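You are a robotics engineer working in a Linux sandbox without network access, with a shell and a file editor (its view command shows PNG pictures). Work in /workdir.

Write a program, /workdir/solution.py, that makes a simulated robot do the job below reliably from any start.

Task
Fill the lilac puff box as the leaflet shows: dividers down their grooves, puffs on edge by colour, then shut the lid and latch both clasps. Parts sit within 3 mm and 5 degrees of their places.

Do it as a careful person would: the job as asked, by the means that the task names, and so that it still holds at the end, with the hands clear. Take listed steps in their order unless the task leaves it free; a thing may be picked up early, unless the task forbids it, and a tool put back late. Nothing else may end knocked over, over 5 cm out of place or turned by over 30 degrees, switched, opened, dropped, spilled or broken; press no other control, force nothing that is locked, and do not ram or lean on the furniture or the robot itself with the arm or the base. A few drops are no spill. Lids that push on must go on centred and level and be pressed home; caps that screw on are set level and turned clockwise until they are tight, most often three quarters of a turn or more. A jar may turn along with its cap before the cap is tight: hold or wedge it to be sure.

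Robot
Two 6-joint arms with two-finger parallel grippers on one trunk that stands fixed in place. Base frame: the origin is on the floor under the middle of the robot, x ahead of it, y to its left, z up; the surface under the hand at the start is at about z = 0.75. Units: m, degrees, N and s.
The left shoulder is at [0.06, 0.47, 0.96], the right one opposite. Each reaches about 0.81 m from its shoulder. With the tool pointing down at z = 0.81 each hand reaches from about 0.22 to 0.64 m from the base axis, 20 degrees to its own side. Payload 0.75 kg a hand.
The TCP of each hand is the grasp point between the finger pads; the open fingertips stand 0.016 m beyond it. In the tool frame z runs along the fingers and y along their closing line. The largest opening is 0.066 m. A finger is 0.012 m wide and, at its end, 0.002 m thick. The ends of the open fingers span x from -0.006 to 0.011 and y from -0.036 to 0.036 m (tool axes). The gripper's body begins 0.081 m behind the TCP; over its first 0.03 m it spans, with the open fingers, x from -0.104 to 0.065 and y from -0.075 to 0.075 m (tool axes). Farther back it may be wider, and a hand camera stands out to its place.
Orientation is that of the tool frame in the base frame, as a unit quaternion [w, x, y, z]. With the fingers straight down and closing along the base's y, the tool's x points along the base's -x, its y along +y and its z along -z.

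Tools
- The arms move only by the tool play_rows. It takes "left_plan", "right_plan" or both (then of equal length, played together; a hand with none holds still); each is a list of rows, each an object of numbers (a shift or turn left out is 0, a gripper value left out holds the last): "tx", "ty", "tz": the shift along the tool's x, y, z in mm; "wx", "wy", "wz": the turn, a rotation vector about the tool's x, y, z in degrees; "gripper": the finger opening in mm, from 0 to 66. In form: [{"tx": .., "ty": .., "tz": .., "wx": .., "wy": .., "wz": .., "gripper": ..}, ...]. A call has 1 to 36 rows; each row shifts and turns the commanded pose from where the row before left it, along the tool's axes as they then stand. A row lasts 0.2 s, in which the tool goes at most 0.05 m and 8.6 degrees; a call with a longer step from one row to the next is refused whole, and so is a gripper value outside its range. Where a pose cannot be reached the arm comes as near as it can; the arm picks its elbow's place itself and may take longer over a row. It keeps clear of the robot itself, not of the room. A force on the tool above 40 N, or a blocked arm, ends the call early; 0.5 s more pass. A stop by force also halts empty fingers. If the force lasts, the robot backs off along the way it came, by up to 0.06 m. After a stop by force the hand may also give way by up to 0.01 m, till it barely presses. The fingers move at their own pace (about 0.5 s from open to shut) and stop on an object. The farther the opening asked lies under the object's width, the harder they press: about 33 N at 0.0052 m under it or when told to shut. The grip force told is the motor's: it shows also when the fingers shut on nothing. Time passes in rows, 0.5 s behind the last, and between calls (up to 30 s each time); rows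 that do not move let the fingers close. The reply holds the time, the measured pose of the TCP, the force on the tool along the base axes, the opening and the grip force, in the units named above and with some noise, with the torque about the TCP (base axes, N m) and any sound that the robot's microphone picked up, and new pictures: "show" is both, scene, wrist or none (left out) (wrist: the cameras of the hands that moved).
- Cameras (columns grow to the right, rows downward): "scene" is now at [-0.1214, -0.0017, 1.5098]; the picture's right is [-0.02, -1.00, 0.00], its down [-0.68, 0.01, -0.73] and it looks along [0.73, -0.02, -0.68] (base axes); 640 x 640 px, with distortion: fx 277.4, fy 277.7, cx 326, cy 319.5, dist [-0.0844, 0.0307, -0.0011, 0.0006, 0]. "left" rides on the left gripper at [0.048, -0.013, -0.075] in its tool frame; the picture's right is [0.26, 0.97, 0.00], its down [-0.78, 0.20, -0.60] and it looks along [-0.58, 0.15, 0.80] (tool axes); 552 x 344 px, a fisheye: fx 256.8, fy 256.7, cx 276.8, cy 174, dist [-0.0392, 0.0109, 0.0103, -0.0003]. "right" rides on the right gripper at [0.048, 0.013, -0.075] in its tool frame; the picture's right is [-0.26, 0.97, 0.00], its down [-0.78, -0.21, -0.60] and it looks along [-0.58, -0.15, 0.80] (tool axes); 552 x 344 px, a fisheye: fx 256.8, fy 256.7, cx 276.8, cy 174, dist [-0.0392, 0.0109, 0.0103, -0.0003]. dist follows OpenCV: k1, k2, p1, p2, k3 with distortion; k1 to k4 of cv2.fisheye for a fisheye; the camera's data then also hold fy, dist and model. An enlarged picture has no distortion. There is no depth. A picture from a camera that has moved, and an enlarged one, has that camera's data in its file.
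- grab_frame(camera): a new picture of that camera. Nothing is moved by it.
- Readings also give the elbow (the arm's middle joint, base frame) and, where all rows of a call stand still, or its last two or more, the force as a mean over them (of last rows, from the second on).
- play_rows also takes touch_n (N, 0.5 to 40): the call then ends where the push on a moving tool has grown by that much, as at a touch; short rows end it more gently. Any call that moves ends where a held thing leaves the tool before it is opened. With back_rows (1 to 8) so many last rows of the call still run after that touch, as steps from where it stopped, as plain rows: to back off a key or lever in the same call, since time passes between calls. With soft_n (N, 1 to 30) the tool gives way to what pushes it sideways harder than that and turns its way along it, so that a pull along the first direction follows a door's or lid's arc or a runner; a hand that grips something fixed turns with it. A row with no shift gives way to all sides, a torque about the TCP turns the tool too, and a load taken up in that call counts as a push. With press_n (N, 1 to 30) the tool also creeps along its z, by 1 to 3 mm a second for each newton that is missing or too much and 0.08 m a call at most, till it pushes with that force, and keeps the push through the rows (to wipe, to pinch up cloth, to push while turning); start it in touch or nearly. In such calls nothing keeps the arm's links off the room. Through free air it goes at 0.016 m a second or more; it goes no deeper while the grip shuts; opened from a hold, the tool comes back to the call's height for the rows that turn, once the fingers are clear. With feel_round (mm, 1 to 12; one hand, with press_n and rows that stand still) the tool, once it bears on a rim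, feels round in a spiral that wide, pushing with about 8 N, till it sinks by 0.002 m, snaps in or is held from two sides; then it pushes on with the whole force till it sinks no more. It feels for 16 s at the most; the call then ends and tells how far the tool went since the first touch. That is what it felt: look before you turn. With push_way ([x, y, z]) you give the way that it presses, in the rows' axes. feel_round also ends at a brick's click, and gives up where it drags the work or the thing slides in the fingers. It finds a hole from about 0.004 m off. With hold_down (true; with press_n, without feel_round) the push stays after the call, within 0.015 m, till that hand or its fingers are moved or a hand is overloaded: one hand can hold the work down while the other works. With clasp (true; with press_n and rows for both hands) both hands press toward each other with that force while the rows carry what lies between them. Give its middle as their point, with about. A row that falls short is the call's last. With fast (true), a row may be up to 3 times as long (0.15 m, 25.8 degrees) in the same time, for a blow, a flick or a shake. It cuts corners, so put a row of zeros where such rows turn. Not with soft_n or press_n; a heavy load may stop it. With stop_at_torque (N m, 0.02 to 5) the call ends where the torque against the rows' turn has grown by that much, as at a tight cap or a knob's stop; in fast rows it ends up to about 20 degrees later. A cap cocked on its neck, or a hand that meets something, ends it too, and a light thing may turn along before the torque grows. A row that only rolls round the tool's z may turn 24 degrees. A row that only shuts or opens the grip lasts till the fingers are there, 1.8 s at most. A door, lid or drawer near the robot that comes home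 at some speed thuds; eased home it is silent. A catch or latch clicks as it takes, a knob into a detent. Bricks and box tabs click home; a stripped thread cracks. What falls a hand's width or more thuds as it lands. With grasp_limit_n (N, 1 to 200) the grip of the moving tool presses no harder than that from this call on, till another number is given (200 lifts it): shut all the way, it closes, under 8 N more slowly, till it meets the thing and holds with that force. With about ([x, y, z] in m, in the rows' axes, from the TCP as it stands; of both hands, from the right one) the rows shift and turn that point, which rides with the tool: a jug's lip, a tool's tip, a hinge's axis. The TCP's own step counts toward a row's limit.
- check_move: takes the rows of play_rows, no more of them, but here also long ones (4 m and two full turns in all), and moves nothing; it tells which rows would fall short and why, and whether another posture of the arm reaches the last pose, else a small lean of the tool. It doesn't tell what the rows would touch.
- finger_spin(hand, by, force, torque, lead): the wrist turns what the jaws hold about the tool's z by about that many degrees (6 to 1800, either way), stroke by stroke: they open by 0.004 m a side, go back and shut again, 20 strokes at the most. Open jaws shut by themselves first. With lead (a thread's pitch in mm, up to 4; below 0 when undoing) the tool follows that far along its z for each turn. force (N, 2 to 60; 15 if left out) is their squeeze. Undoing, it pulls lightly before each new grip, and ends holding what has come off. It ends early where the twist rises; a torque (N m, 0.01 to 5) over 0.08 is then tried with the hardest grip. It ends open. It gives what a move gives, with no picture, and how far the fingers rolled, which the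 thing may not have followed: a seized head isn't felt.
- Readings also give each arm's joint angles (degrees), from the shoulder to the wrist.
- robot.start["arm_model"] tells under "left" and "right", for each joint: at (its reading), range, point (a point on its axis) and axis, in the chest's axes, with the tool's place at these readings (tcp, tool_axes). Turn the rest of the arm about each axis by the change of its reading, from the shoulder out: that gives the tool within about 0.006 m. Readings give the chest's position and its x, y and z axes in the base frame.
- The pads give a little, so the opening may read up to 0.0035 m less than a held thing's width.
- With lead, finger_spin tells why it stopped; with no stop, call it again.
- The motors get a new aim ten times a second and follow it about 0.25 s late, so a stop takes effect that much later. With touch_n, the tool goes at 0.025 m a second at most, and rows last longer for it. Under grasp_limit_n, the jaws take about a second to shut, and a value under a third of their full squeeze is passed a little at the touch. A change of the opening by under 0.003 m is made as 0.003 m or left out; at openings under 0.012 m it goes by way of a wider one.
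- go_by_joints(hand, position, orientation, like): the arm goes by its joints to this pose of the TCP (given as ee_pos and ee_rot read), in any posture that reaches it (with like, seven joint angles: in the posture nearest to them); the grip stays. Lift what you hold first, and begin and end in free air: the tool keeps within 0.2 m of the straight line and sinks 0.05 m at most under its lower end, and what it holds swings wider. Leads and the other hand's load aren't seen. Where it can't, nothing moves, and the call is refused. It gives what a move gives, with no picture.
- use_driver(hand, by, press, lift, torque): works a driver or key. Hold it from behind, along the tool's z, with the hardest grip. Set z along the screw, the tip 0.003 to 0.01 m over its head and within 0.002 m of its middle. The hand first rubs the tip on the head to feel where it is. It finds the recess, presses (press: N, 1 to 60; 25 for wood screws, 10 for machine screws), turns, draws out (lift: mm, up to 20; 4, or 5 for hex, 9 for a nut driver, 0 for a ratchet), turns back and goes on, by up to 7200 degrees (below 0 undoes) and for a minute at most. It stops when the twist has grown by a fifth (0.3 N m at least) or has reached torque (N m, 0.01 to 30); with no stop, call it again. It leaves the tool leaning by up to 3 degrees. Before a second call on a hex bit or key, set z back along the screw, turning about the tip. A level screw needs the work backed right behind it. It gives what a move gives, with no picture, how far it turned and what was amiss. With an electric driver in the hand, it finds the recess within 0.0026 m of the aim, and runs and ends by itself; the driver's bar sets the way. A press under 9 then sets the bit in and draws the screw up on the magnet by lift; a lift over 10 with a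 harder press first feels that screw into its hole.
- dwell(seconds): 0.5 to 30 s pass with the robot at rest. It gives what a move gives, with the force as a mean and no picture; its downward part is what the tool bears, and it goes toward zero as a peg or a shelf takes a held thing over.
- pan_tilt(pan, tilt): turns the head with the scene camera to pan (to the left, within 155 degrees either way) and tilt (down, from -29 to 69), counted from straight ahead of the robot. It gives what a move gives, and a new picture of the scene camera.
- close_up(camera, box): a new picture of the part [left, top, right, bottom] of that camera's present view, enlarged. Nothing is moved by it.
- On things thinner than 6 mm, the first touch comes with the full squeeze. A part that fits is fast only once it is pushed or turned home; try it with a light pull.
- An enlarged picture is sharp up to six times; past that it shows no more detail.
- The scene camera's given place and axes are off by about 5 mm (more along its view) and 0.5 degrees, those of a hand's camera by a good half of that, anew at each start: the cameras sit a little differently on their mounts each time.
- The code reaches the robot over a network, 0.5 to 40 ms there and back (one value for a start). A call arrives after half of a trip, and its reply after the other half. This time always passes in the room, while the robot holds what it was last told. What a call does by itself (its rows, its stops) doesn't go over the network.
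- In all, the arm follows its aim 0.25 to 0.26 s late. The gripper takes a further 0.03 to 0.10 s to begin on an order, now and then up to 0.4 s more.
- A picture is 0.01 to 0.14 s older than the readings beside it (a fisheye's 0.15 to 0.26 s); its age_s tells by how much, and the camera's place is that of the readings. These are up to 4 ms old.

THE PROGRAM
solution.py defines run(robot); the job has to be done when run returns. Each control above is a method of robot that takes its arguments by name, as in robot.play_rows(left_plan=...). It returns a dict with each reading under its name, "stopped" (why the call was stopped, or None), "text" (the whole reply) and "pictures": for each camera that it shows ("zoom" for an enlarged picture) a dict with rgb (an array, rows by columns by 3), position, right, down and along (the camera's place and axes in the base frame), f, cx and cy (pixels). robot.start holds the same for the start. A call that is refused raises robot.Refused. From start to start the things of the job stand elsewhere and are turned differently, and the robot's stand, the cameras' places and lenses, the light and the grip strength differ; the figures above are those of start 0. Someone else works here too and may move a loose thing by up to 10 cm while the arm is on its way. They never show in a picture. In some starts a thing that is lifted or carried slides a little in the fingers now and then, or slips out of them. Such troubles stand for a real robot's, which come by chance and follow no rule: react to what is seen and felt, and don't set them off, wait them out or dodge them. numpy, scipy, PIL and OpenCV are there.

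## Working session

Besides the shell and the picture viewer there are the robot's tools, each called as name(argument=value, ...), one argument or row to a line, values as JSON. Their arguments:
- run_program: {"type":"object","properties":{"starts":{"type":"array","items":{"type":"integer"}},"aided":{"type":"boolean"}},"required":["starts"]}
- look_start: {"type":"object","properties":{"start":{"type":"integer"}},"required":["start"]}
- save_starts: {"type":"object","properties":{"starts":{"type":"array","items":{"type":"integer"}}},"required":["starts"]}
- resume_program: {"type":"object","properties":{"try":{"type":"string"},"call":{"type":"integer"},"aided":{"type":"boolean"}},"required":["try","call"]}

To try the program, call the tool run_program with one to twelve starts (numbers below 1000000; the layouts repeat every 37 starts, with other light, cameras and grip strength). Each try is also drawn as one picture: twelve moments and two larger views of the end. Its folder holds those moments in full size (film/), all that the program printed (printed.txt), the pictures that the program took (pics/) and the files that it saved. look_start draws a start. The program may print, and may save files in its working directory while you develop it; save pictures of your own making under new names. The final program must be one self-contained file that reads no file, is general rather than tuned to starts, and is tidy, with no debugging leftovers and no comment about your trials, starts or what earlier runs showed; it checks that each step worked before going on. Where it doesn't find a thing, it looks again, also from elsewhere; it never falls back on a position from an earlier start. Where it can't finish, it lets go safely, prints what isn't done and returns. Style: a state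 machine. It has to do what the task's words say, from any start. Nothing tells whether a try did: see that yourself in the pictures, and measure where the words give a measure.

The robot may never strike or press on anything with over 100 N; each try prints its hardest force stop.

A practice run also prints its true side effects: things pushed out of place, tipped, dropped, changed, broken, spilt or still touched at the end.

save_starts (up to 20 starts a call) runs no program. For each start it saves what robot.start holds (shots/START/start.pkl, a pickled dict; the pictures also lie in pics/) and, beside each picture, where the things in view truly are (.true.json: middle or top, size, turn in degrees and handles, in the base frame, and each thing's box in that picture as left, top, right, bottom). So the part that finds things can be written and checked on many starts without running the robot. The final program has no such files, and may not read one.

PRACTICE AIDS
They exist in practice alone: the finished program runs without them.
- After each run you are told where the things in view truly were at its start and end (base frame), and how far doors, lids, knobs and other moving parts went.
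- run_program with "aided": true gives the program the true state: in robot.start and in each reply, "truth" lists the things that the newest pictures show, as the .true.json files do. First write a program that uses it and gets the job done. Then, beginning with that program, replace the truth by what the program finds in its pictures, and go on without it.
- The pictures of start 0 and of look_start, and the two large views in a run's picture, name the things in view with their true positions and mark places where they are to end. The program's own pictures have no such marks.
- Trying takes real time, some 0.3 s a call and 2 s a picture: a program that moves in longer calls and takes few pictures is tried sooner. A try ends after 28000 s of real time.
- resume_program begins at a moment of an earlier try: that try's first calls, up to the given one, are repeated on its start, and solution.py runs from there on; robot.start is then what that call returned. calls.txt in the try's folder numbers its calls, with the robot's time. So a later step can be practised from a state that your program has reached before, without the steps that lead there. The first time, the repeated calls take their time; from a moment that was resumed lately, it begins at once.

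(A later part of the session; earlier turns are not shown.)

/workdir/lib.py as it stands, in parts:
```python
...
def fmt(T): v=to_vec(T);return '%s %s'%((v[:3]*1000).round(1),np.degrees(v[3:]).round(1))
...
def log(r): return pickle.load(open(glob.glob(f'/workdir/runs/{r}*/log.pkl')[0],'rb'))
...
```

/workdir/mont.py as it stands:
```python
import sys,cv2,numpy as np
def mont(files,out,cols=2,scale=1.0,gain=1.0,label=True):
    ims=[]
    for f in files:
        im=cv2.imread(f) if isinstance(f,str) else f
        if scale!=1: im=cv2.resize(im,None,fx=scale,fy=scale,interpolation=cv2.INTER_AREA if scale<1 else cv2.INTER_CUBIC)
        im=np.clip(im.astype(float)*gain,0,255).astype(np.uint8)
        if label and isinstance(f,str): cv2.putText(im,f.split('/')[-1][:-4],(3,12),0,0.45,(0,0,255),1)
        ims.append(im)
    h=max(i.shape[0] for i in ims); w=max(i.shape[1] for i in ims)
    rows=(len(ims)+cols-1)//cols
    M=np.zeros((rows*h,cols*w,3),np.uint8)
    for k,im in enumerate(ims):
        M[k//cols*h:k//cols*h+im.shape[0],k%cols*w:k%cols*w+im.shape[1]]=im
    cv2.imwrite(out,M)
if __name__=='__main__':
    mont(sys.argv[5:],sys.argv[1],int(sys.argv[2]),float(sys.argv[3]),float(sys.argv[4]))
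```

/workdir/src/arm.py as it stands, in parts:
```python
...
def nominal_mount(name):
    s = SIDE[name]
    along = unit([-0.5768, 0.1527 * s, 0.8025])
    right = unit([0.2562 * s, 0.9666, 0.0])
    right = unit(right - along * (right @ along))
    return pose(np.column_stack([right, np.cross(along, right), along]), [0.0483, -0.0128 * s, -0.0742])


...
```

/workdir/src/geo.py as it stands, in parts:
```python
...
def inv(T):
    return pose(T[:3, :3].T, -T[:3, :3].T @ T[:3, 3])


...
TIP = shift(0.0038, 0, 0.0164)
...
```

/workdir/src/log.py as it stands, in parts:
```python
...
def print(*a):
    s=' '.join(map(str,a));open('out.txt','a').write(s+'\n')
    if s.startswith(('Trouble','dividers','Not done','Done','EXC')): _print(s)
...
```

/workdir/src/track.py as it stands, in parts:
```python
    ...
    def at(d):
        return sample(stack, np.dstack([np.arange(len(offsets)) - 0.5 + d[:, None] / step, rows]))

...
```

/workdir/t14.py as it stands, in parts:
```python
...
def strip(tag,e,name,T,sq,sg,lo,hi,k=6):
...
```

```bash
cd /workdir && cut -c1-170 runs/027_start9/out.txt | sed -n 20,58p; grep -E "ends|held" runs/027_start18/out.txt | sed -n 8,22p | cut -c1-150; python mont.py v/a.jpg 3 0.6 1 runs/027_start9/d01{1,3,4,5,6,7}.jpg
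```

```text
  7    held NO s 0.55 n 47 by [0. 0. 0.] [0. 0. 0.] at [ 1.8 44.  37.1] [-0.1 -0.4  0.1]
    ends [-42.98  43.84   9.79  47.01  44.    10.5 ]
STATE check_divider call 30 t 47 goal 1
  8 l box ok  s 0.80 n 96 moved [-0.  0.  0.] [-0. -0. -0.] tip [ 0.4 45.2 86.4] [  0.2 -15.5   0.1]
  9 l box ok  s 0.87 n 78 moved [ 0. -0.  0.] [-0. -0.  0.] tip [-1.  94.7 87.7] [ -0.  -15.9  -0.2]
    seated 1 [-0.01 -3.07]
STATE fetch_divider call 34 t 51 goal 1
  10 r box ok {'wide': True} s 0.98 n 182 moved [ 0. -0.  0.] [-0. -0.  0.] tip [-27.5 -20.8 217.1] [ 2.6 -7.6 -0.5]
  11 r box ok  s 0.89 n 176 moved [-0. -0. -0.] [-0.  0. -0.] tip [  1.3  40.8 120.8] [  0.2 -20.2  -0.2]
  12 r box ok  s 0.71 n 69 moved [ 0. -0.  0.] [-0. -0. -0.] tip [ 1.2 41.6 71.4] [ -0.3 -20.   -0.4]
STATE seat_divider call 49 t 75 goal 4
  13 r box ok  s 0.86 n 127 moved [ 0.  0. -0.] [-0. -0. -0.] tip [  2.3 -92.1 118.7] [  0.  -24.9  -0.4]
  13    held ok s 0.86 n 80 by [ 1.5 -0.2 -2.9] [ 0.4 -0.6  0.4] at [  4.6 -92.3 107. ] [ 0.3 -5.5  0.1]
  14 r box ok  s 0.88 n 103 moved [-0.  0. -0.] [ 0. -0.  0.] tip [ -0.4 -87.8 106.7] [ -0.3 -24.6  -0.6]
  14    held ok s 0.89 n 85 by [ 0.6 -0.5 -2. ] [ 0.4  0.  -0. ] at [  2.6 -88.5  93. ] [ 0.5 -5.2 -0.2]
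  15 r box ok  s 0.87 n 96 moved [ 0. -0. -0.] [-0.  0. -0.] tip [ -4.  -86.   94.9] [ -0.6 -22.8  -0.3]
  15    held ok s 0.82 n 79 by [ 0.1 -0.3 -1.3] [0.  2.8 0. ] at [ -1.3 -87.1  79.7] [ 0.2 -0.6  0.1]
    ends [-46.01 -87.1   52.28  43.99 -86.94  53.18]
STATE seat_divider call 58 t 88 goal 4
  16 r box ok  s 0.90 n 140 moved [-0.  0.  0.] [ 0. -0.  0.] tip [ -2.5 -85.9 127.4] [ -0.4 -26.9  -0.5]
  16    held ok s 0.96 n 92 by [ 0.4 -0.2 -0.9] [ 0.2  0.1 -0.1] at [  1.8 -87.2 111.6] [ 0.6 -4.5 -0.1]
  17 r box ok  s 0.81 n 108 moved [ 0.  0. -0.] [ 0.  0. -0.] tip [ -3.5 -88.  108.4] [ -1.  -27.2  -0.4]
  17    held ok s 0.94 n 93 by [ 0.5 -0.3 -1.5] [ 0.2  0.4 -0. ] at [  1.5 -89.8  91.2] [ 0.2 -4.4 -0.1]
  18 r box ok  s 0.73 n 97 moved [-0.  0.  0.] [ 0. -0. -0.] tip [ -6.8 -85.4  96.1] [ -1.1 -25.8  -0.2]
  18    held ok s 0.91 n 88 by [-0.2 -0.3 -0.4] [-0.2  1.7  0.2] at [ -2.4 -87.5  78.4] [-0.2 -1.3  0.2]
    ends [-46.81 -87.76  50.39  43.16 -87.43  52.41]
  19 r box ok  s 0.69 n 63 moved [-0.  0. -0.] [ 0.  0. -0.] tip [  7.  -86.5  75.8] [ -0.1 -26.4  -0.8]
  19    held ok s 0.73 n 78 by [-6.8  0.6  1.5] [-2.  19.7 -0.3] at [  4.7 -87.7  59.4] [-1.1 17.8 -0.3]
    ends [-46.39 -87.8   47.43  39.28 -88.58  19.88]
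STATE seat_divider call 70 t 105 goal 4
  20 r box ok  s 0.62 n 96 moved [ 0. -0.  0.] [ 0. -0. -0.] tip [ -1.1 -89.5 122.5] [  0.3 -49.   -1.4]
  20    held ok s 0.83 n 87 by [-0.8  0.3 -0.2] [ 0.3 -0.5  0.6] at [  2.4 -90.4 106.1] [-0.2 -5.3 -0.3]
  21 r box ok  s 0.55 n 68 moved [-0.  0. -0.] [-0.  0. -0.] tip [ -2.5 -87.1 107.8] [  1.  -48.7  -1.4]
  21    held ok s 0.79 n 85 by [ 0.3 -0.  -0.6] [-0.1 -0.4  0.1] at [  1.2 -87.8  90.9] [ 0.3 -5.4  0.1]
  22 r box ok  s 0.49 n 70 moved [ 0. -0.  0.] [-0.  0.  0.] tip [ -6.4 -84.   92.9] [  1.  -46.   -0.8]
  22    held ok s 0.85 n 91 by [ 0.  -0.1  0.4] [0.1 0.3 0.1] at [ -3.5 -84.8  76.1] [ 0.1 -2.4  0.7]
    ends [-47.32 -85.32  47.29  42.6  -84.17  51.04]
STATE seat_divider call 80 t 119 goal 4
  23 r box ok  s 0.70 n 111 moved [-0.  0.  0.] [-0.  0.  0.] tip [ -2.5 -85.6 128.2] [  0.3 -48.2  -1.1]
  14    held ok s 0.94 n 91 by [ 0.3 -0.2 -1.5] [ 0.1  0.2 -0.1] at [  2.6 -88.6  92. ] [ 0.3 -5.1 -0.5]
  15    held ok s 0.95 n 92 by [ 0.1 -0.2 -0.7] [-0.3  0.2  0.3] at [ -4.2 -88.8  77. ] [-0.1 -2.6  0.8]
    ends [-47.94 -89.39  47.94  41.96 -88.18  52.06]
  16    held ok s 0.81 n 79 by [-6.   0.5  6.7] [-0.6 20.9 -0.2] at [  3.1 -89.1  64.2] [ 0.4 19.7 -0.2]
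    ends [-48.38 -88.77  54.01  36.33 -88.99  23.61]
  17    held ok s 0.94 n 87 by [ 0.5  0.  -1.6] [ 0.8 -0.   0. ] at [  3.8 -88.9 106.1] [-0.  -4.8 -0.7]
  18    held ok s 0.89 n 87 by [ 0.3 -0.1 -0.5] [ 0.   0.3 -0. ] at [  2.4 -88.9  91. ] [ 0.  -4.6 -0.2]
  19    held ok s 0.89 n 85 by [ 0.1 -0.2 -0.7] [-0.   1.3  0.2] at [ -0.2 -86.8  80.5] [ 0.1 -2.1  0.5]
    ends [-44.22 -87.13  51.86  45.71 -86.32  55.15]
  20    held ok s 0.93 n 88 by [ 0.2 -0.  -0.4] [ 0.2  0.2 -0.2] at [  2.2 -88.3 110.3] [ 0.3 -4.3 -0.4]
  21    held ok s 0.82 n 79 by [-0.1  0.1  0.2] [-0.1  0.1 -0. ] at [  2.1 -87.2  93.6] [ 0.2 -5.  -0.2]
  22    held ok s 0.87 n 80 by [-0.1 -0.1 -0.1] [-0.3  1.4  0.5] at [ -1.2 -86.2  80.7] [-0.4 -2.3  0.8]
    ends [-45.11 -87.    51.92  44.81 -85.72  55.49]
  23    held ok s 0.94 n 89 by [-0.1  0.1 -0. ] [ 0.4  0.1 -0.5] at [  1.  -87.8 110.9] [ 0.7 -4.7 -0.4]
  24    held ok s 0.82 n 79 by [-0.3  0.2  0.7] [-0.2 -0.5  0.1] at [  0.5 -86.3  94. ] [-0.2 -5.7 -0.1]
```

View /workdir/v/a.jpg

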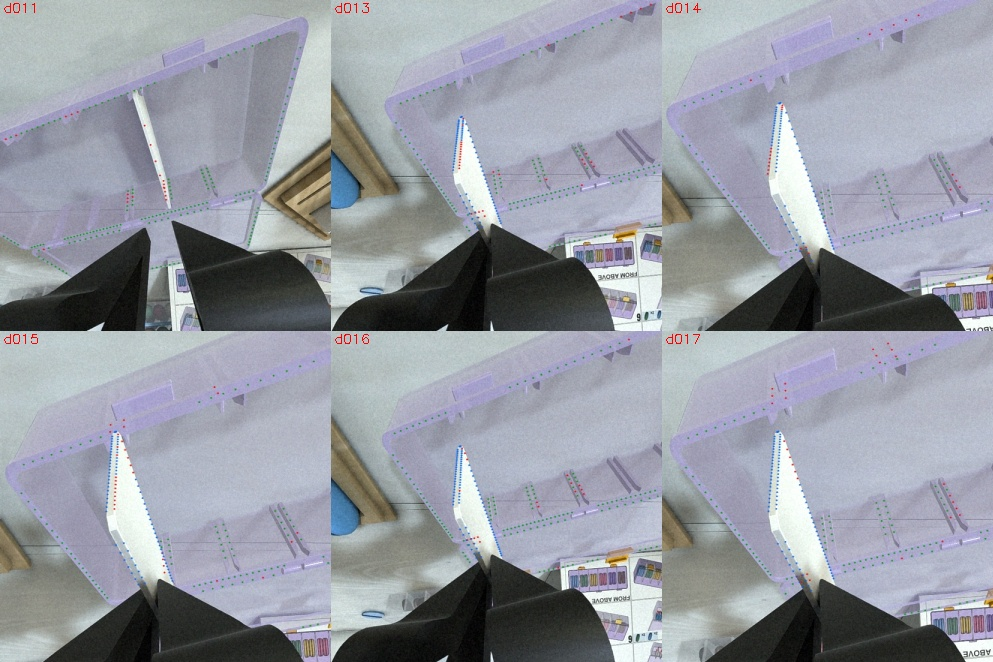

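```bash
cd /workdir && grep -h "seated" runs/027_*/out.txt | tr '\n' ' ' | sed 's/    seated//g' | cut -c1-1500; cat > t23.py <<'E'
from lib import *
for r in ('026_start6','027_start9','027_start18','027_start27','027_start26','027_start0','027_start13'):
    L=log(r);seen=set()
    for i,e in enumerate(L):
        if e['arm'] not in seen:
            seen.add(e['arm']);print(r,e['arm'],fmt(inv(nominal_mount(e['arm']))@e['mount']))
    last=None;o=[]
    for i,e in enumerate(L):
        if e['part']=='divider' and 'held' in e:
            f=lambda h:(inv(h)@TIP)[:3,3][[0,2]]*1000
            if last is None or i-last>1 : o.append('\n  %d %s %s:'%(i,e['arm'][0],f(e['held0']).round(1)))
            o.append(str(f(e['held']).round(1)));last=i
    print(' '.join(o)[:1100])
E
python t23.py
```

```text
 4 [-0.1  -3.64]  3 [-1.14 -5.76]  2 [-0.97 -0.25]  1 [-0.63 -0.24]  0 [-1.12 -1.76]  3 [-0.07 -2.76]  4 [-0.3  -2.57]  3 [-0.52 -3.44]  2 [-1.25 -0.35]  1 [-1.03 -0.35]  0 [-1.1  -1.15]  2 [ 0.06 -2.27]  3 [-0.53 -3.07]  4 [ 0.22 -0.96]  3 [ 0.27 -3.04]  1 [-0.54 -4.6 ]  0 [-0.3  -3.11]  4 [ 0.53 -2.19]  3 [-1.39 -0.97]  2 [-0.62 -0.94]  1 [-1.16 -2.2 ]  0 [-0.54 -1.05]  3 [ 0.49 -2.69]  1 [ 0.1  -3.38]  4 [-0.28 -2.08]  2 [-0.06 -2.55]  1 [-0.86 -0.86]  3 [ 0.68 -5.83]  1 [-0.79 -0.82]  0 [-1.12 -1.63]  2 [ 0.61 -2.9 ]  4 [ 1.76 -6.23]  2 [ 0.57 -3.18]  4 [-0.43 -3.35]  3 [ 0.25 -3.45]  2 [-0.72  0.22]  1 [-1.34 -0.21]  0 [-0.71 -1.23]  4 [ 0.22 -4.59]  3 [-1.2  -0.91]  2 [-0.76 -0.41]  1 [-1.61 -2.24]  0 [-0.94 -2.02]  1 [-0.01 -3.07] 
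026_start6 left [-0.6  0.5  4.1] [-0.   0.  -0.1]
026_start6 right [ 0.6 -1.9 -2. ] [ 0.1  0.  -0. ]

  4 l [0.2 9.4]: [ 0.1 10.2] [ 0.1 10.3] [ 0.2 10.4] [-2.1  9.1] 
  12 r [1.3 9.8]: [ 1.  10.6] [1.3 8.8] [1.4 8.2] [-1.  8.] 
  19 l [0.4 9.2]: [0.  9.1] [0.  9.5] [-0. 10.] [-1.6  8.5] 
  26 r [0.8 8.5]: [2.7 7. ] [2.5 8.2] [2.5 9. ] [2.5 9. ] 
  33 l [-0.5  9.6]: [-0.8  9.3] [-0.9  9.8] [-0.8 10.3] [-6.1  9.8] 
  40 l [0.3 9.3]: [-0.4  8.8] [-0.5  9.2] [-0.4  9.2] [0.1 9.3] 
  47 l [0.3 8.6]: [0.  8.5] [-0.   9.2] [-0.   9.2] [-0.   8.8]
027_start9 left [-0.3 -0.4 -1.8] [ 0.1  0.  -0.2]
027_start9 right [ 2.4 -4.7 -1.2] [ 0.2 -0.   0. ]

  4 l [1.5 9. ]: [-0.1 10.2] [-0.5 11.8] [-0.4 12.4] [-0.4 12.4] 
  13 r [0.3 9. ]: [-1.1 11.9] [-1.7 14. ] [-2.6 15.2] [-3.  16.1] [-3.6 17.5] [-4.  17.8] [-2.8 16.4] [-1.9 16.6] [-2.1 17.2] [-2.2 16.9] [-1.9 17.1] [-2.2 17.1] [-2.3 16.9] [-2.3 16.9] [-2.3 16.9] [-2.3 16.9] [-2.3 16.9] [-2.3 16.9]
027_start18 left [ 4.  -1.3  4.5] [0.  0.2 0. ]
027_start18 right [-1.7  0.8 -5.4] [-0.1 -0.1 -0.2]

  4 l [1.2 9. ]: [-0.1 10. ] [-0.4 11.6] [-0.5 12.9] [-0.4 12.4] 
  13 r [ 0.5 10.1]: [-0.7 17.2] [-1.1 18.8] [-1.2 19.4] [-0.1 13.6] [-0.6 15.2] [-0.9 15.7] [-1.4 16.3] [-1.6 16.6] [-1.6 16.4] [-1.8 16.5] [-1.7 16.6] [-1.3 15.9] [-1.2 15.5] [-1.3 15.7] [-1.6 15.8] [-1.3 15.4]
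027_start27 left [ 3.8 -0.9 -0.5] [-0.   0.1  0. ]
027_start27 right [-1.6 -1.6 -1.8] [ 0.  -0.2 -0.2]

  4 l [-0.4  9.3]: [-1.8 10.5] [-1.7 10.2] [-1.7 11.6] [-2. 11.] 
  13 r [-0.4  7.9]: [1.2 6.5] [-0.4  8.8] [-0.4  9.8] [-0.9  9.6] 
  23 l [-0.9  9.7]: [-2.1 10.3] [-2.2 10.5] [-2.2 11.7] [-2.3 10.8] 
  33 r [0.4 8.6]: [0.1 9.5] [-2.  11.3] [-2.5 14.1] [-4.2 15.8] [-5.9 18.7] [-6.3 19. ] [-7.  20.3] [-10.   20.3] [-9.6 19.4] [-9.1 18.6] [-4.3 21.8] [-2.1 23. ] [-2.1 23. ] [ 0.4 22.8] [ 0.4 22.8] [ 0.4 22.8] [ 0.4 22.8] [-0.9 27.1] [ 0.5 28.5]
027_start26 left [-0.6  2.2 -4.4] [-0.   0.  -0.1]
027_start26 right [ 1.7  0.9 -1.2] [ 0.1  0.  -0. ]

  4 l [0.5 9. ]: [ 0.  10.3] [-0.1 11.1] [-0.2 11.8] [-0.  10.5] 
  13 r [ 0.5 10.6]: [ 0.1 15.8] [-0.1 17. ] [-0.3 17.7] [-0.3 17.7] 
  21 l [0.8 9.6]: [-0.3 10.8] [-0.3 11.1] [-0.3 11.8] [-0.2 10.9] 
  29 l [0.4 9.2]: [-0.5  9.7] [-0.6 10.3] [-0.5 10.8] [-0.6  9.7] [-0.5 10.2] [-0.7 10.7] [-0.6 11. ] [-0.6 11. ] 
  41 r [1.5 9.4]: [ 2.1 10.2] [ 2.1 10.3] [2.4 7.6] [-3.7  4.1] [2.8 4.5] [2.7 4.6] [2.8 4.3] [-3.2  4.5] 
  53 l [0.6 9.1]: [-0.2 10. ] [-0.3 10.8] [-0.3 11.5] [-0.2 10.1] 
  61 l [-1.6  9.6]: [-1.8 10.4] [-2.  11.3] [-1.9 11.7] [-1.9 11.7]
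027_start0 left [ 0.9 -0.5  1.6] [0.  0.  0.1]
027_start0 right [-1.7  0.6 -1.5] [-0.  -0.1 -0. ]

  4 l [-0.1  9.9]: [-1.7 10.5] [-1.7 10.6] [-1.5 10.7] [-1.5 10.7] 
  12 l [0. 9.]: [-0.7  8.7] [-0.8  9. ] [-0.7  9.1] [-0.7  9.1] 
  20 l [1.3 8.6]: [0.4 8.3] [0.4 8.4] [0.4 8.5] [0.4 8.5] 
  28 l [0.7 8. ]: [-0.2  7.6] [-0.2  7.9] [-0.2  8.4] [-0.2  8.4] 
  36 l [0.6 8.9]: [0.3 8.3] [0.2 8.9] [0.2 9.1] [0.2 9.1]
027_start13 left [ 0.2  3.4 -0.3] [0.  0.  0.3]
027_start13 right [-2.4  2.8  0.8] [ 0.1 -0.1 -0.1]

  4 l [-0.2  9.5]: [-0.8  9.5] [-0.9 10.2] [-0.9 10.8] [-0.6 10.5] 
  12 l [-1.   9.1]: [-1.5  9.5] [-1.6 10.4] [-1.6 11. ] [-2.4  5.5] [-1.2  7.2] [-0.8 13.1] [-1.  14.9] [-1.  14.9] 
  24 l [0.5 9. ]: [-0.6  9.9] [-0.6 10.2] [-0.6 10.4] [-0.1  9.5] 
  32 l [ 0.2 10.4]: [-0.1 10.5] [-0.2 11.3] [-0.2 11.8] [-1.8  6. ] [0.2 8.1] [-0.   9.9] [-0.1 10.8] [-4.4  3.6] [-4.4  3.6] [1.5 4.5] [-0.1  5.8] [0.4 6.5] 
  48 l [-0.   8.6]: [-0.2 10. ] [-0.3 10.5] [-0.2 10.1] [-0.2 10.1]
```

View /workdir/runs/027_start9/d014.jpg

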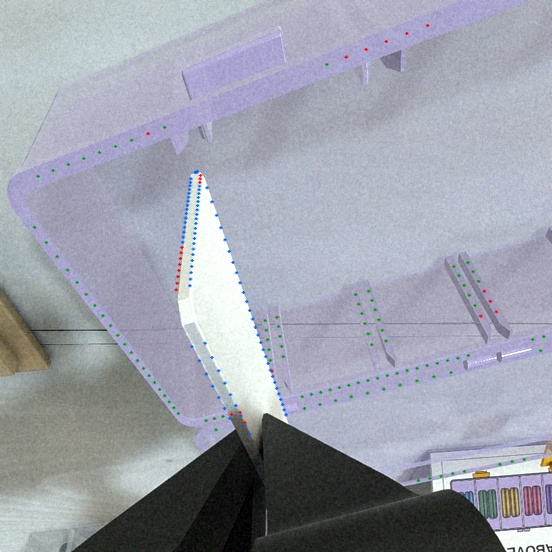

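```bash
cd /workdir && cut -c1-170 runs/027_start14/out.txt | sed -n 3,24p; cut -c1-170 runs/027_start25/out.txt | sed -n 3,8p; python mont.py v/a.jpg 3 0.6 1 runs/027_start14/d00{0,1,2,3}.jpg runs/027_start25/d000.jpg runs/027_start25/s000.jpg
```

```text
  survey box [506.2 102.3 750. ] [ 0.   0.  13.1]
  survey rack [533.3 408.  750. ] [ 0.   0.  26.7]
  survey tray [ 447.4 -186.5  750. ] [0.  0.  4.3]
STATE fetch_divider call 4 t 9 goal None
  0 l rack ok {'wide': True} s 1.00 n 160 moved [0. 0. 0.] [-0. -0. -0.] tip [ 18.1   1.2 219.5] [ 2.3 -9.3 -1.2]
  1 l rack NO  s 0.59 n 17 moved [ 0.9 -3.3  0.6] [-1.  -0.4  0. ] tip [  2.3 -75.6 124.9] [ -0.4 -89.7   0.3]
  2 l rack ok {'wide': True} s 0.99 n 173 moved [-0. -0. -0.] [0. 0. 0.] tip [ -0.6   2.2 221.6] [  0.5 -10.2   0.1]
  3 l rack NO  s 0.50 n 16 moved [ 1.  -2.2  1.8] [ 0.  -0.4  0.2] tip [  0.9 -77.7 122.7] [  0.  -89.9   0.1]
Trouble: the rack is not where it was
STATE survey call 13 t 29 goal 4
  survey box [506.1 102.3 750. ] [ 0.   0.  13.1]
  survey rack [533.2 407.9 750. ] [ 0.   0.  26.7]
  survey tray [ 447.3 -186.6  750. ] [0.  0.  4.3]
STATE fetch_divider call 16 t 36 goal 4
  4 l rack ok {'wide': True} s 1.00 n 164 moved [ 0. -0.  0.] [-0. -0. -0.] tip [ 19.9  -7.7 215.3] [-0.2 -9.4 -0.3]
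  5 l rack NO  s 0.60 n 18 moved [ 0.6 -2.1  0.3] [-0.7 -0.3  0.3] tip [ -0.4 -78.1 124.9] [ -0.2 -89.8   0.6]
  6 l rack ok {'wide': True} s 0.98 n 171 moved [0. 0. 0.] [-0. -0. -0.] tip [  1.7   0.5 222.4] [  0.5 -10.4   0.2]
  7 l rack NO  s 0.44 n 15 moved [ 0.7 -3.   0.7] [-0.8 -0.3  0.3] tip [ -0.1 -76.9 122.7] [ -0.4 -89.8   0.1]
Trouble: the rack is not where it was
STATE survey call 25 t 57 goal 4
  survey box [506.  102.3 750. ] [ 0.   0.  13.2]
  survey rack [533.2 407.9 750. ] [ 0.   0.  26.7]
  survey box [519.6 142.7 750. ] [0.  0.  6.1]
  survey rack [ 417.8 -143.9  750. ] [ 0.   0.  -5.5]
  survey tray [ 468.9 -148.7  750. ] [ 0.   0.  -5.6]
STATE fetch_divider call 4 t 10 goal None
  0 l rack NO {'wide': True} s 0.42 n 70 moved [ 1.3 -4.   5.8] [-1.2 -0.6  2.4] tip [-91.6 121.2 218.8] [ 0.3 -9.9 -0.5]
Trouble: the rack does not show from above
```

View /workdir/v/a.jpg

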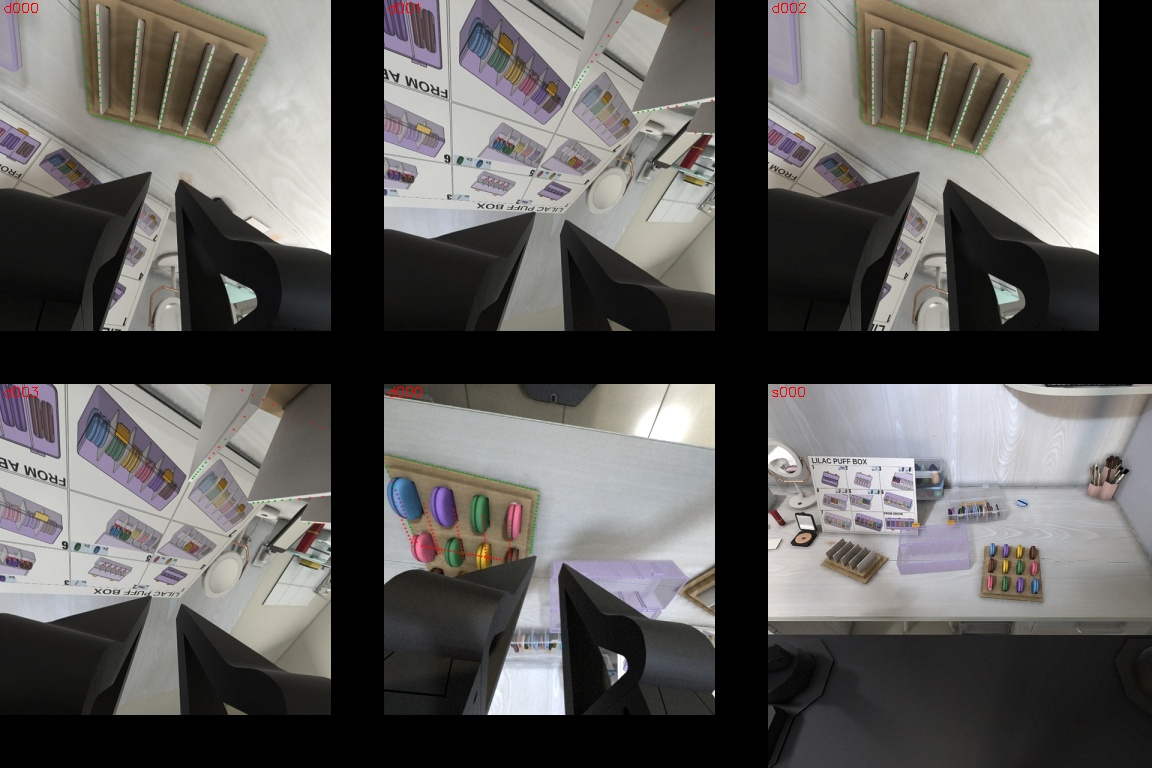

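```bash
cd /workdir && grep -B4 -m2 "offered" runs/027_start5/out.txt | cut -c1-150; grep -B3 -m2 "offered" runs/027_start10/out.txt | cut -c1-150; grep -B6 -m2 "Trouble" runs/027_start26/out.txt | cut -c1-150;  grep -B5 -A1 "Trouble" runs/027_start1/out.txt runs/027_start3/out.txt -h| cut -c1-170; grep -B8  "no puff in the box" runs/027_start10/out.txt -h| cut -c1-170
```

```text
  57    spot brown puff s 0.92 n 70 [-4.1 -0.4 -0.5] [ 0.3 -0.  -0.2]
STATE hand_over call 186 t 255 goal 0
  58    held ok s 0.85 n 64 by [-0.9 -0.4  0.1] [-0.2  0.  -0.5] at [-108.  -203.5  107.2] [-0.2 -6.7  0.2]
  59    spot brown puff s 0.34 n 26 False
Trouble: the offered puff does not show
--
  survey tray [ 401.2 -183.3  750. ] [ 0.   0.  13.3]
STATE hand_over call 199 t 283 goal 0
  60    held ok s 0.84 n 63 by [ 0.3  0.  -0.3] [ 0.1 -0.   0.4] at [-334.  -609.5  234.2] [ -0.3  -0.1 -11.9]
  61    spot brown puff s 0.32 n 25 False
Trouble: the offered puff does not show
  59    held ok s 0.79 n 60 by [-0.8  0.3  0. ] [-0.2 -0.   0.2] at [ -55.5 -308.9  106.9] [ 1.1 -6.5 21.8]
  60    spot brown puff s 0.59 n 45 [4.3 3.  3.9] [ 0.3 -0.   7.9]
  61    spot brown puff s 0.43 n 33 False
Trouble: the offered puff does not show
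--
  62    held ok s 0.88 n 67 by [-1.   0.5 -1.1] [ 1.7 -0.   0.1] at [-112.8 -580.7  236.7] [ 1.9 -0.2 11.1]
  63    spot brown puff s 0.55 n 42 [4.6 3.4 6.3] [ 2.4 -0.   7.5]
  64    spot brown puff s 0.37 n 28 False
Trouble: the offered puff does not show
  84    spot brown puff s 0.81 n 62 [-0.6  0.7 -0.7] [ 0.  -0.   0.3]
RESULT right 1 [0.2 0.2 8.3] [-0.  -0.1  0.1] (1, '[-0.6  0.7 -0.7] [ 0.  -0.   0.3]') (0, '[-0.4 -0.5 -0.6] [0.8 0.  0.5]')
STATE fetch_puff call 288 t 407 goal 1
  85 r tray ok  s 0.77 n 143 moved [ 0. -0.  0.] [ 0. -0. -0.] tip [-78.7 -29.9 124.8] [  0.6 -30.5   0.5]
  86 r tray ok  s 0.78 n 112 moved [ 0. -0.  0.] [ 0. -0. -0.] tip [-85.7 -26.6  79.7] [  0.  -29.1  -0.2]
  86    spot purple puff s 0.80 n 61 [-3.9  2.2  3.5] [ 0.5 -0.   1.2]
Trouble: the fingers shut on no puff in the tray
--
  survey box [357.  -21.2 750. ] [ 0.   0.  12.4]
  survey rack [437.2 299.9 750. ] [0.  0.  1.6]
  survey tray [ 381.7 -337.3  750. ] [ 0.   0.  20.7]
STATE fetch_puff call 306 t 437 goal 2
  87 r tray NO  s 0.00 n 0 moved [0. 0. 0.] [0. 0. 0.] tip [-205.8  -32.8   76.5] [-29.9   1.3 -25.2]
  88 r tray NO {'wide': True} s 0.00 n 0 moved [0. 0. 0.] [0. 0. 0.] tip [-233.3  -49.1  106.8] [-37.8   8.1 -29.5]
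Trouble: the tray does not show from above
  174    spot blue puff s 0.89 n 68 [ 0.1 -0.1 -0.2] [2.1 0.  0.1]
RESULT right 11 [0.2 0.2 4.9] [ 0.3 -0.1 -0. ] (11, '[ 0.1 -0.1 -0.2] [2.1 0.  0.1]') (10, '[ 1.   0.9 -0.1] [ 1.8  0.  -0.1]')
STATE shut_lid call 679 t 965 goal 11
  175 l box ok  s 0.77 n 109 moved [ 0.  0. -0.] [-0.  0.  0.] tip [ 19.4  93.6 124.4] [-0.7  0.2 -0.5]
  176 l box NO  s 0.44 n 52 moved [-2.  -3.3  1.5] [-0.2  0.8  0.1] tip [122.2 163.1  61.8] [-30.8 -52.4 -56.4]
Trouble: the box is not where it was
STATE survey call 686 t 980 goal 11
--
    pressed [-27.3  71.9  60.8] [  9.1 -28.  -90.2] [-5.88  5.11 20.14]
     62 0.0653 9.9 None
     59 0.0646 18.0 None
  heard click
  stopped stopped in row 1 (left hand): the force on the tool passed its limit at 46 N (the readings are from after the stop); the commanded pose is now the measured one
Trouble: the left arm was stopped: stopped in row 1 (left hand): the force on the tool passed its limit at 46 N (the readings are from after the stop); the commanded pose
STATE survey call 720 t 1046 goal 11
--
  157    spot blue puff s 0.78 n 60 [-0.1 -0.8 -0.5] [ 0.  -0.   0.5]
RESULT right 11 [ 0.3 -0.9  4.9] [-0.3  0.4 -0.6] (11, '[-0.1 -0.8 -0.5] [ 0.  -0.   0.5]') (10, '[ 0.7 -1.3 -0.5] [ 0.3 -0.   0.4]')
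STATE shut_lid call 572 t 816 goal 11
  158 l box ok  s 0.78 n 101 moved [ 0.  0. -0.] [ 0. -0. -0.] tip [ 28.7  86.2 121.8] [-0.7 -0.7 -1.1]
  159 l box NO  s 0.40 n 44 moved [-3.1 -4.2  2.2] [-0.6  1.3 -0.6] tip [120.9 159.8  59.7] [-30.5 -52.2 -56.4]
Trouble: the box is not where it was
STATE survey call 579 t 831 goal 11
  90    spot brown puff s 0.76 n 58 [-0.6  0.9 -0.8] [2.1 0.  1.1]
  90    spot brown puff s 0.69 n 53 [-1.3 -2.2 -0.5] [ 3.3 -0.   0.8]
RESULT left 1 [-0.1  0.3  4.6] [ 0.5 -0.3  1.1] (1, '[-1.3 -2.2 -0.5] [ 3.3 -0.   0.8]') (0, '[-0.6  0.9 -0.8] [2.1 0.  1.1]')
STATE lift_misplaced call 318 t 482 goal 1
CORRECT 1 [-1.3 -2.2 -0.5] [ 3.3 -0.   0.8]
  91 l box ok  s 0.80 n 44 moved [-0.  0. -0.] [ 0.  0. -0.] tip [  0.4 102.9  64.5] [-0.3 -0.   0.6]
    down [-0.8  0.6 20.5] [-0.  -0.2 -0.2]
    width 0.0
Trouble: the fingers shut on no puff in the box
```

```bash
cd /workdir && python mont.py v/a.jpg 4 0.55 1 runs/027_start5/d059.jpg runs/027_start10/d06{0,1}.jpg runs/027_start3/d159.jpg runs/027_start10/d09{0,1}.jpg runs/027_start26/d086.jpg runs/027_start26/d087.jpg; grep -c "by \[" runs/027_*/out.txt; grep -h "left the" runs/027_*/out.txt | head
```

```text
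runs/027_start0/out.txt:68
runs/027_start1/out.txt:91
runs/027_start10/out.txt:75
runs/027_start13/out.txt:80
runs/027_start14/out.txt:0
runs/027_start18/out.txt:20
runs/027_start25/out.txt:0
runs/027_start26/out.txt:45
runs/027_start27/out.txt:31
runs/027_start3/out.txt:80
runs/027_start5/out.txt:68
runs/027_start9/out.txt:22
  stopped stopped in row 13 (left hand): the held thing left the tool; the commanded pose is now the measured one
Trouble: the pink puff has left the fingers
```

View /workdir/v/a.jpg

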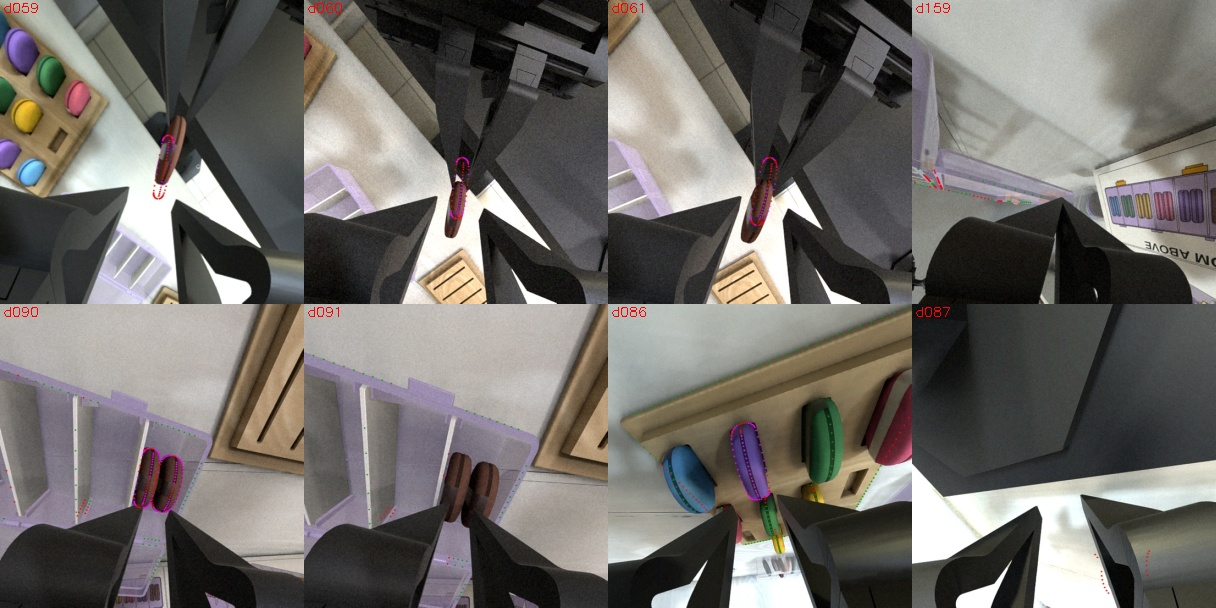

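```bash
cd /workdir && grep -B6 -A9 "left the tool" runs/027_start5/out.txt | cut -c1-170; cat > stats.py <<'E'
import re,sys,glob,numpy as np
np.set_printoptions(precision=2,suppress=True,linewidth=200)
num=lambda s:np.array([float(x) for x in re.findall(r'-?\d+\.?\d*',s)])
rows=[]
for f in sorted(sum([glob.glob(f'runs/{a}*/out.txt') for a in sys.argv[1:]],[])):
    state=None;rib=None;corr=False;n=0;hand=False;o=[]
    for l in open(f):
        if l.startswith('STATE'):
            state=l.split()[1]
            if state=='fetch_puff': rib=None;corr=False;hand=False
            if state=='hand_over': hand=True
            if state=='lift_misplaced': corr=True
        if 'ribbon' in l: rib=None if 'None' in l else float(l.split()[1])
        if ' by [' in l and state!='seat_divider':
            v=num(l.split(' by ')[1])[:6]
            if np.linalg.norm(v[:3])>3.5 or ' NO ' in l: print(f[5:-8],state,l.strip()[:110])
        if l.startswith('RESULT'):
            p=l.split();k=int(p[2]);at=num(l.split('(')[0].split(None,3)[3]);r=l.split('(')[1]
            if 'False' in r: print(f,'lost',k);continue
            r=num(r)[1:];rows.append((p[1]=='left',hand,corr,np.nan if rib is None else rib,*at[:3],*r[:2],k));o.append('%d%s(%s %.1f,%.1f)'%(k,'c' if corr else p[1][0],'-' if rib is None or corr else '%.0f'%rib,*(r[:2]-at[:2])))
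    if o: print(f[5:-8],' '.join(o))
R=np.array(rows)
for name,m in(('handover',(R[:,1]==1)&(R[:,2]==0)),('direct',(R[:,1]==0)&(R[:,2]==0)),('corr',R[:,2]==1)):
    r=R[m];d=r[:,7:9]-r[:,4:6]
    if len(r): print(name,len(r),'at',r[:,4:7].mean(0),r[:,4:7].std(0),'release',d.mean(0),d.std(0),'final',r[:,7:9].mean(0),r[:,7:9].std(0),'>2.4:',(np.hypot(*r[:,7:9].T)>2.4).sum())
E
python stats.py 027; grep -h -E "CORRECT|down|width" runs/027_*/out.txt | cut -c1-80
```

```text
027_start0 0l(-8 0.8,-0.4) 1l(-6 2.0,-1.7) 1c(- 0.2,0.8) 2l(-7 0.8,-0.4) 3l(-7 0.8,-0.2) 4l(-5 0.5,-0.6) 5l(-8 0.7,-0.2) 6r(-79 -0.6,0.5) 7r(-80 -0.2,0.8) 8r(-51 0.4,-0.2) 9r(- 0.1,-0.1)
027_start1 seat_puff 93    held NO s 0.43 n 32 by [0. 0. 0.] [0. 0. 0.] at [ -0.9  61.4 102.9] [ 0.3 -0.   0.3]
027_start1 drop_puff 94    held NO s 0.55 n 41 by [0. 0. 0.] [0. 0. 0.] at [ 1.2 57.8 61.7] [-0.2 -0.1  0. ]
027_start1 drop_puff 95    held NO s 0.56 n 42 by [0. 0. 0.] [0. 0. 0.] at [-0.7 58.2 38.7] [0.5 0.1 0.1]
027_start1 seat_puff 113    held NO s 0.51 n 39 by [0. 0. 0.] [0. 0. 0.] at [  2.2  16.  102.1] [0.7 0.1 0.2]
027_start1 drop_puff 114    held NO s 0.58 n 44 by [0. 0. 0.] [0. 0. 0.] at [-2.2 12.1 61.2] [-0.4  0.8 -0. ]
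027_start1 hand_over 133    held ok s 0.88 n 66 by [-5.6  1.   1.1] [ 1.   0.  -0.3] at [  13.9 -334.3  108.7] [1.2 0.1 1. ]
027_start1 seat_puff 136    held NO s 0.55 n 41 by [0. 0. 0.] [0. 0. 0.] at [ -2.7 -28.1 102.3] [ 0.3 -0.4 -0. ]
027_start1 drop_puff 138    held NO s 0.59 n 44 by [0. 0. 0.] [0. 0. 0.] at [ -1.8 -30.8  38.5] [0.7 0.3 0.3]
027_start1 seat_puff 164    held ok s 0.83 n 63 by [-4.3  0.9  0.7] [-0.3  0.  -0.1] at [  -7.9 -115.5  104.6] [-1.3 -0.3  0.3]
027_start1 0l(-8 0.7,-0.9) 1l(-7 0.5,-0.6) 2l(-9 0.6,-0.3) 3l(-8 0.3,-0.5) 4l(-9 0.6,-0.5) 5l(-7 2.2,-1.0) 5c(- 0.4,-0.8) 6l(-8 0.2,-1.1) 7l(-30 0.6,-0.8) 8r(- 1.1,0.3) 9r(- 0.1,-0.5) 10r(- 0.3,0.3) 11r(- -2.4,-1.0) 11c(- -0.1,-0.3)
027_start10 seat_puff 69    held NO s 0.42 n 32 by [0. 0. 0.] [0. 0. 0.] at [  6.5 121.3 105.4] [-0.2  0.5  0.2]
027_start10 drop_puff 70    held NO s 0.43 n 33 by [0. 0. 0.] [0. 0. 0.] at [ -1.2 116.7  63. ] [-0.1 -0.7 -0.3]
027_start10 drop_puff 71    held NO s 0.43 n 33 by [0. 0. 0.] [0. 0. 0.] at [ -0.4 119.3  38.1] [ 0.4 -0.1  0. ]
027_start10 seat_puff 83    held ok s 0.63 n 47 by [-0.6  0.3 14. ] [ 6.6  0.  -0.3] at [ -2.5  99.8 119. ] [ 6.6  0.3 -0.2]
027_start10 drop_puff 84    held NO s 0.47 n 35 by [0. 0. 0.] [0. 0. 0.] at [ -1.1 102.4  62.7] [ 0.1 -0.1  0.3]
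027_start10 drop_puff 85    held NO s 0.48 n 36 by [0. 0. 0.] [0. 0. 0.] at [ -0.7 100.6  44.8] [-0.3 -0.1  0.3]
027_start10 drop_puff 88    held ok s 0.73 n 55 by [ 1.9 -2.4 -1.7] [-7.8 -0.   0. ] at [ 20.3 100.6  41.8] [-7.3  0.2  0.1]
027_start10 seat_puff 98    held NO s 0.47 n 35 by [0. 0. 0.] [0. 0. 0.] at [  3.4  78.3 105.5] [ 0.1 -0.2  0.4]
027_start10 drop_puff 99    held NO s 0.40 n 30 by [0. 0. 0.] [0. 0. 0.] at [-0.7 76.9 59.9] [-0.2 -0.2  0.3]
027_start10 drop_puff 100    held ok s 0.67 n 50 by [8.4 0.2 5.1] [-0.6  0.   0.3] at [ 9.1 74.  46.4] [-1.6 -0.2 -0.1]
027_start10 drop_puff 104    held ok s 0.74 n 56 by [ 3.4  0.4 -0.8] [-0.1  0.   0.5] at [ 4.5 72.9 37.8] [0.1 0.4 0.7]
027_start10 hand_over 111    held ok s 0.87 n 66 by [-4.1  0.3  0.5] [ 0.1 -0.  -0.2] at [  41.2 -319.2  109. ] [ 0.2 -0.  21.6]
027_start10 seat_puff 114    held NO s 0.58 n 44 by [0. 0. 0.] [0. 0. 0.] at [ -4.7  56.9 102.4] [0.2 0.6 0.3]
027_start10 drop_puff 115    held NO s 0.57 n 43 by [0. 0. 0.] [0. 0. 0.] at [ 1.6 56.3 60.8] [ 0.2 -0.2  0.3]
027_start10 seat_puff 142    held ok s 0.75 n 57 by [-3.3  1.8  0.8] [0.7 0.  0.1] at [ -6.9 -27.3 105.5] [ 0.6 -1.3  0.7]
027_start10 0l(-49 16.3,0.1) 0c(- 0.0,-0.2) 1l(-42 19.8,-0.6) 1c(- -1.2,-2.5) 2l(-70 3.3,-0.0) 2c(- 0.2,-0.1) 3l(-31 0.5,0.3) 4l(-32 -0.4,-0.6) 6r(-104 -0.1,0.2) 7r(-80 -1.1,1.6) 8r(-57 -0.3,1.8) 9r(-56 0.2,1.3)
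027_start13 seat_puff 87    held ok s 0.83 n 62 by [-4.5 -0.6  1.7] [ 0.1 -0.  -0.1] at [ -6.9  56.6 107.4] [-0.   0.2 -0.3]
027_start13 seat_puff 111    held ok s 0.86 n 65 by [-6.9  0.  -1.2] [-0.3  0.   0. ] at [ -7.9 -29.3 103.5] [-2.  -0.3  0.5]
027_start13 0l(-10 0.2,-0.3) 1l(-8 -0.4,0.7) 2l(-11 0.5,-1.3) 3r(-79 -0.1,0.0) 4r(-79 0.9,-1.1) 5r(-78 0.9,-0.1) 6r(-57 1.4,0.1) 7r(-55 0.6,0.2) 8r(- 1.6,0.7) 9r(- 1.3,0.9) 10r(- 0.7,1.7) 11r(- 0.0,0.3)
027_start26 0l(-7 0.3,-0.9) 1r(- -0.8,0.5)
027_start3 seat_puff 52    held ok s 0.79 n 60 by [ 1.8  0.1 -3.2] [-0.1  0.   0.2] at [  2.2 120.8  99.4] [-0.   0.1  0.6]
027_start3 0l(-6 0.1,-0.1) 1l(-6 0.4,-0.3) 2l(-8 1.1,0.3) 2c(- 1.6,-0.6) 3l(-6 1.9,-0.3) 4l(-8 1.0,-0.9) 5l(-8 1.6,-0.4) 6l(-8 0.9,0.0) 7r(-79 -0.2,0.3) 8r(- 0.0,0.1) 9r(- 0.9,1.3) 8c(- -0.3,0.3) 10r(- 0.4,0.0) 11r(- -0.4,0.1)
027_start5 0l(-9 0.2,-0.4) 1l(-6 0.6,-1.0) 2l(-9 0.5,0.0) 3l(-8 0.4,0.3) 4l(-9 -0.1,1.7)
handover 35 at [ 0.04 -0.09  6.61] [0.57 0.53 2.29] release [ 1.71 -0.37] [4.11 0.6 ] final [ 1.75 -0.46] [4.   0.76] >2.4: 6
direct 27 at [-0.13 -0.08  8.39] [0.6  0.78 1.83] release [0.17 0.37] [0.83 0.71] final [0.05 0.29] [1.01 0.95] >2.4: 2
corr 8 at [ 0.06 -0.2   5.34] [0.34 0.47 0.69] release [ 0.1  -0.43] [0.73 0.91] final [ 0.16 -0.62] [0.86 0.99] >2.4: 1
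CORRECT 1 [ 2.2 -1.4 -0.3] [-0.2 -0.  -0.1]
    down [ 1.8  0.7 18.8] [-0.2  0.1  0.1]
CORRECT 5 [ 2.3 -1.6  0.4] [ 0.1  0.  -0. ]
    down [ 2.8  1.3 18.8] [ 0.1 -0.2  0. ]
CORRECT 11 [-3.  -0.7 -0.5] [0.1 0.  0.1]
    down [-3.9  1.1 18.9] [-0.2 -0.   0.1]
CORRECT 0 [15.9  0.6 -0.6] [ 0.7  0.  -1.3]
    down [17.  -1.5 19.5] [-0.1 -0.1  0.2]
CORRECT 1 [19.1 -1.2 -0.5] [-8.7  0.   2.7]
    down [20.1  1.8 19.7] [-0.1 -0.2 -0.1]
CORRECT 1 [-1.3 -2.2 -0.5] [ 3.3 -0.   0.8]
    down [-0.8  0.6 20.5] [-0.  -0.2 -0.2]
    width 0.0
CORRECT 2 [ 3.3 -0.  -0.5] [ 0.5 -0.  -0.3]
    down [ 4.1 -2.5 18.8] [-0.4 -5.2  0.2]
CORRECT 2 [ 2.8 -0.3  0.1] [-1.4  0.   0.1]
    down [ 2.5 -0.5 17.9] [ 0.1  0.1 -0. ]
CORRECT 8 [ 0.8  2.9 -0.6] [0.2 0.  1.6]
    down [ 0.6 -0.8 19.1] [0.  0.2 0.2]
```

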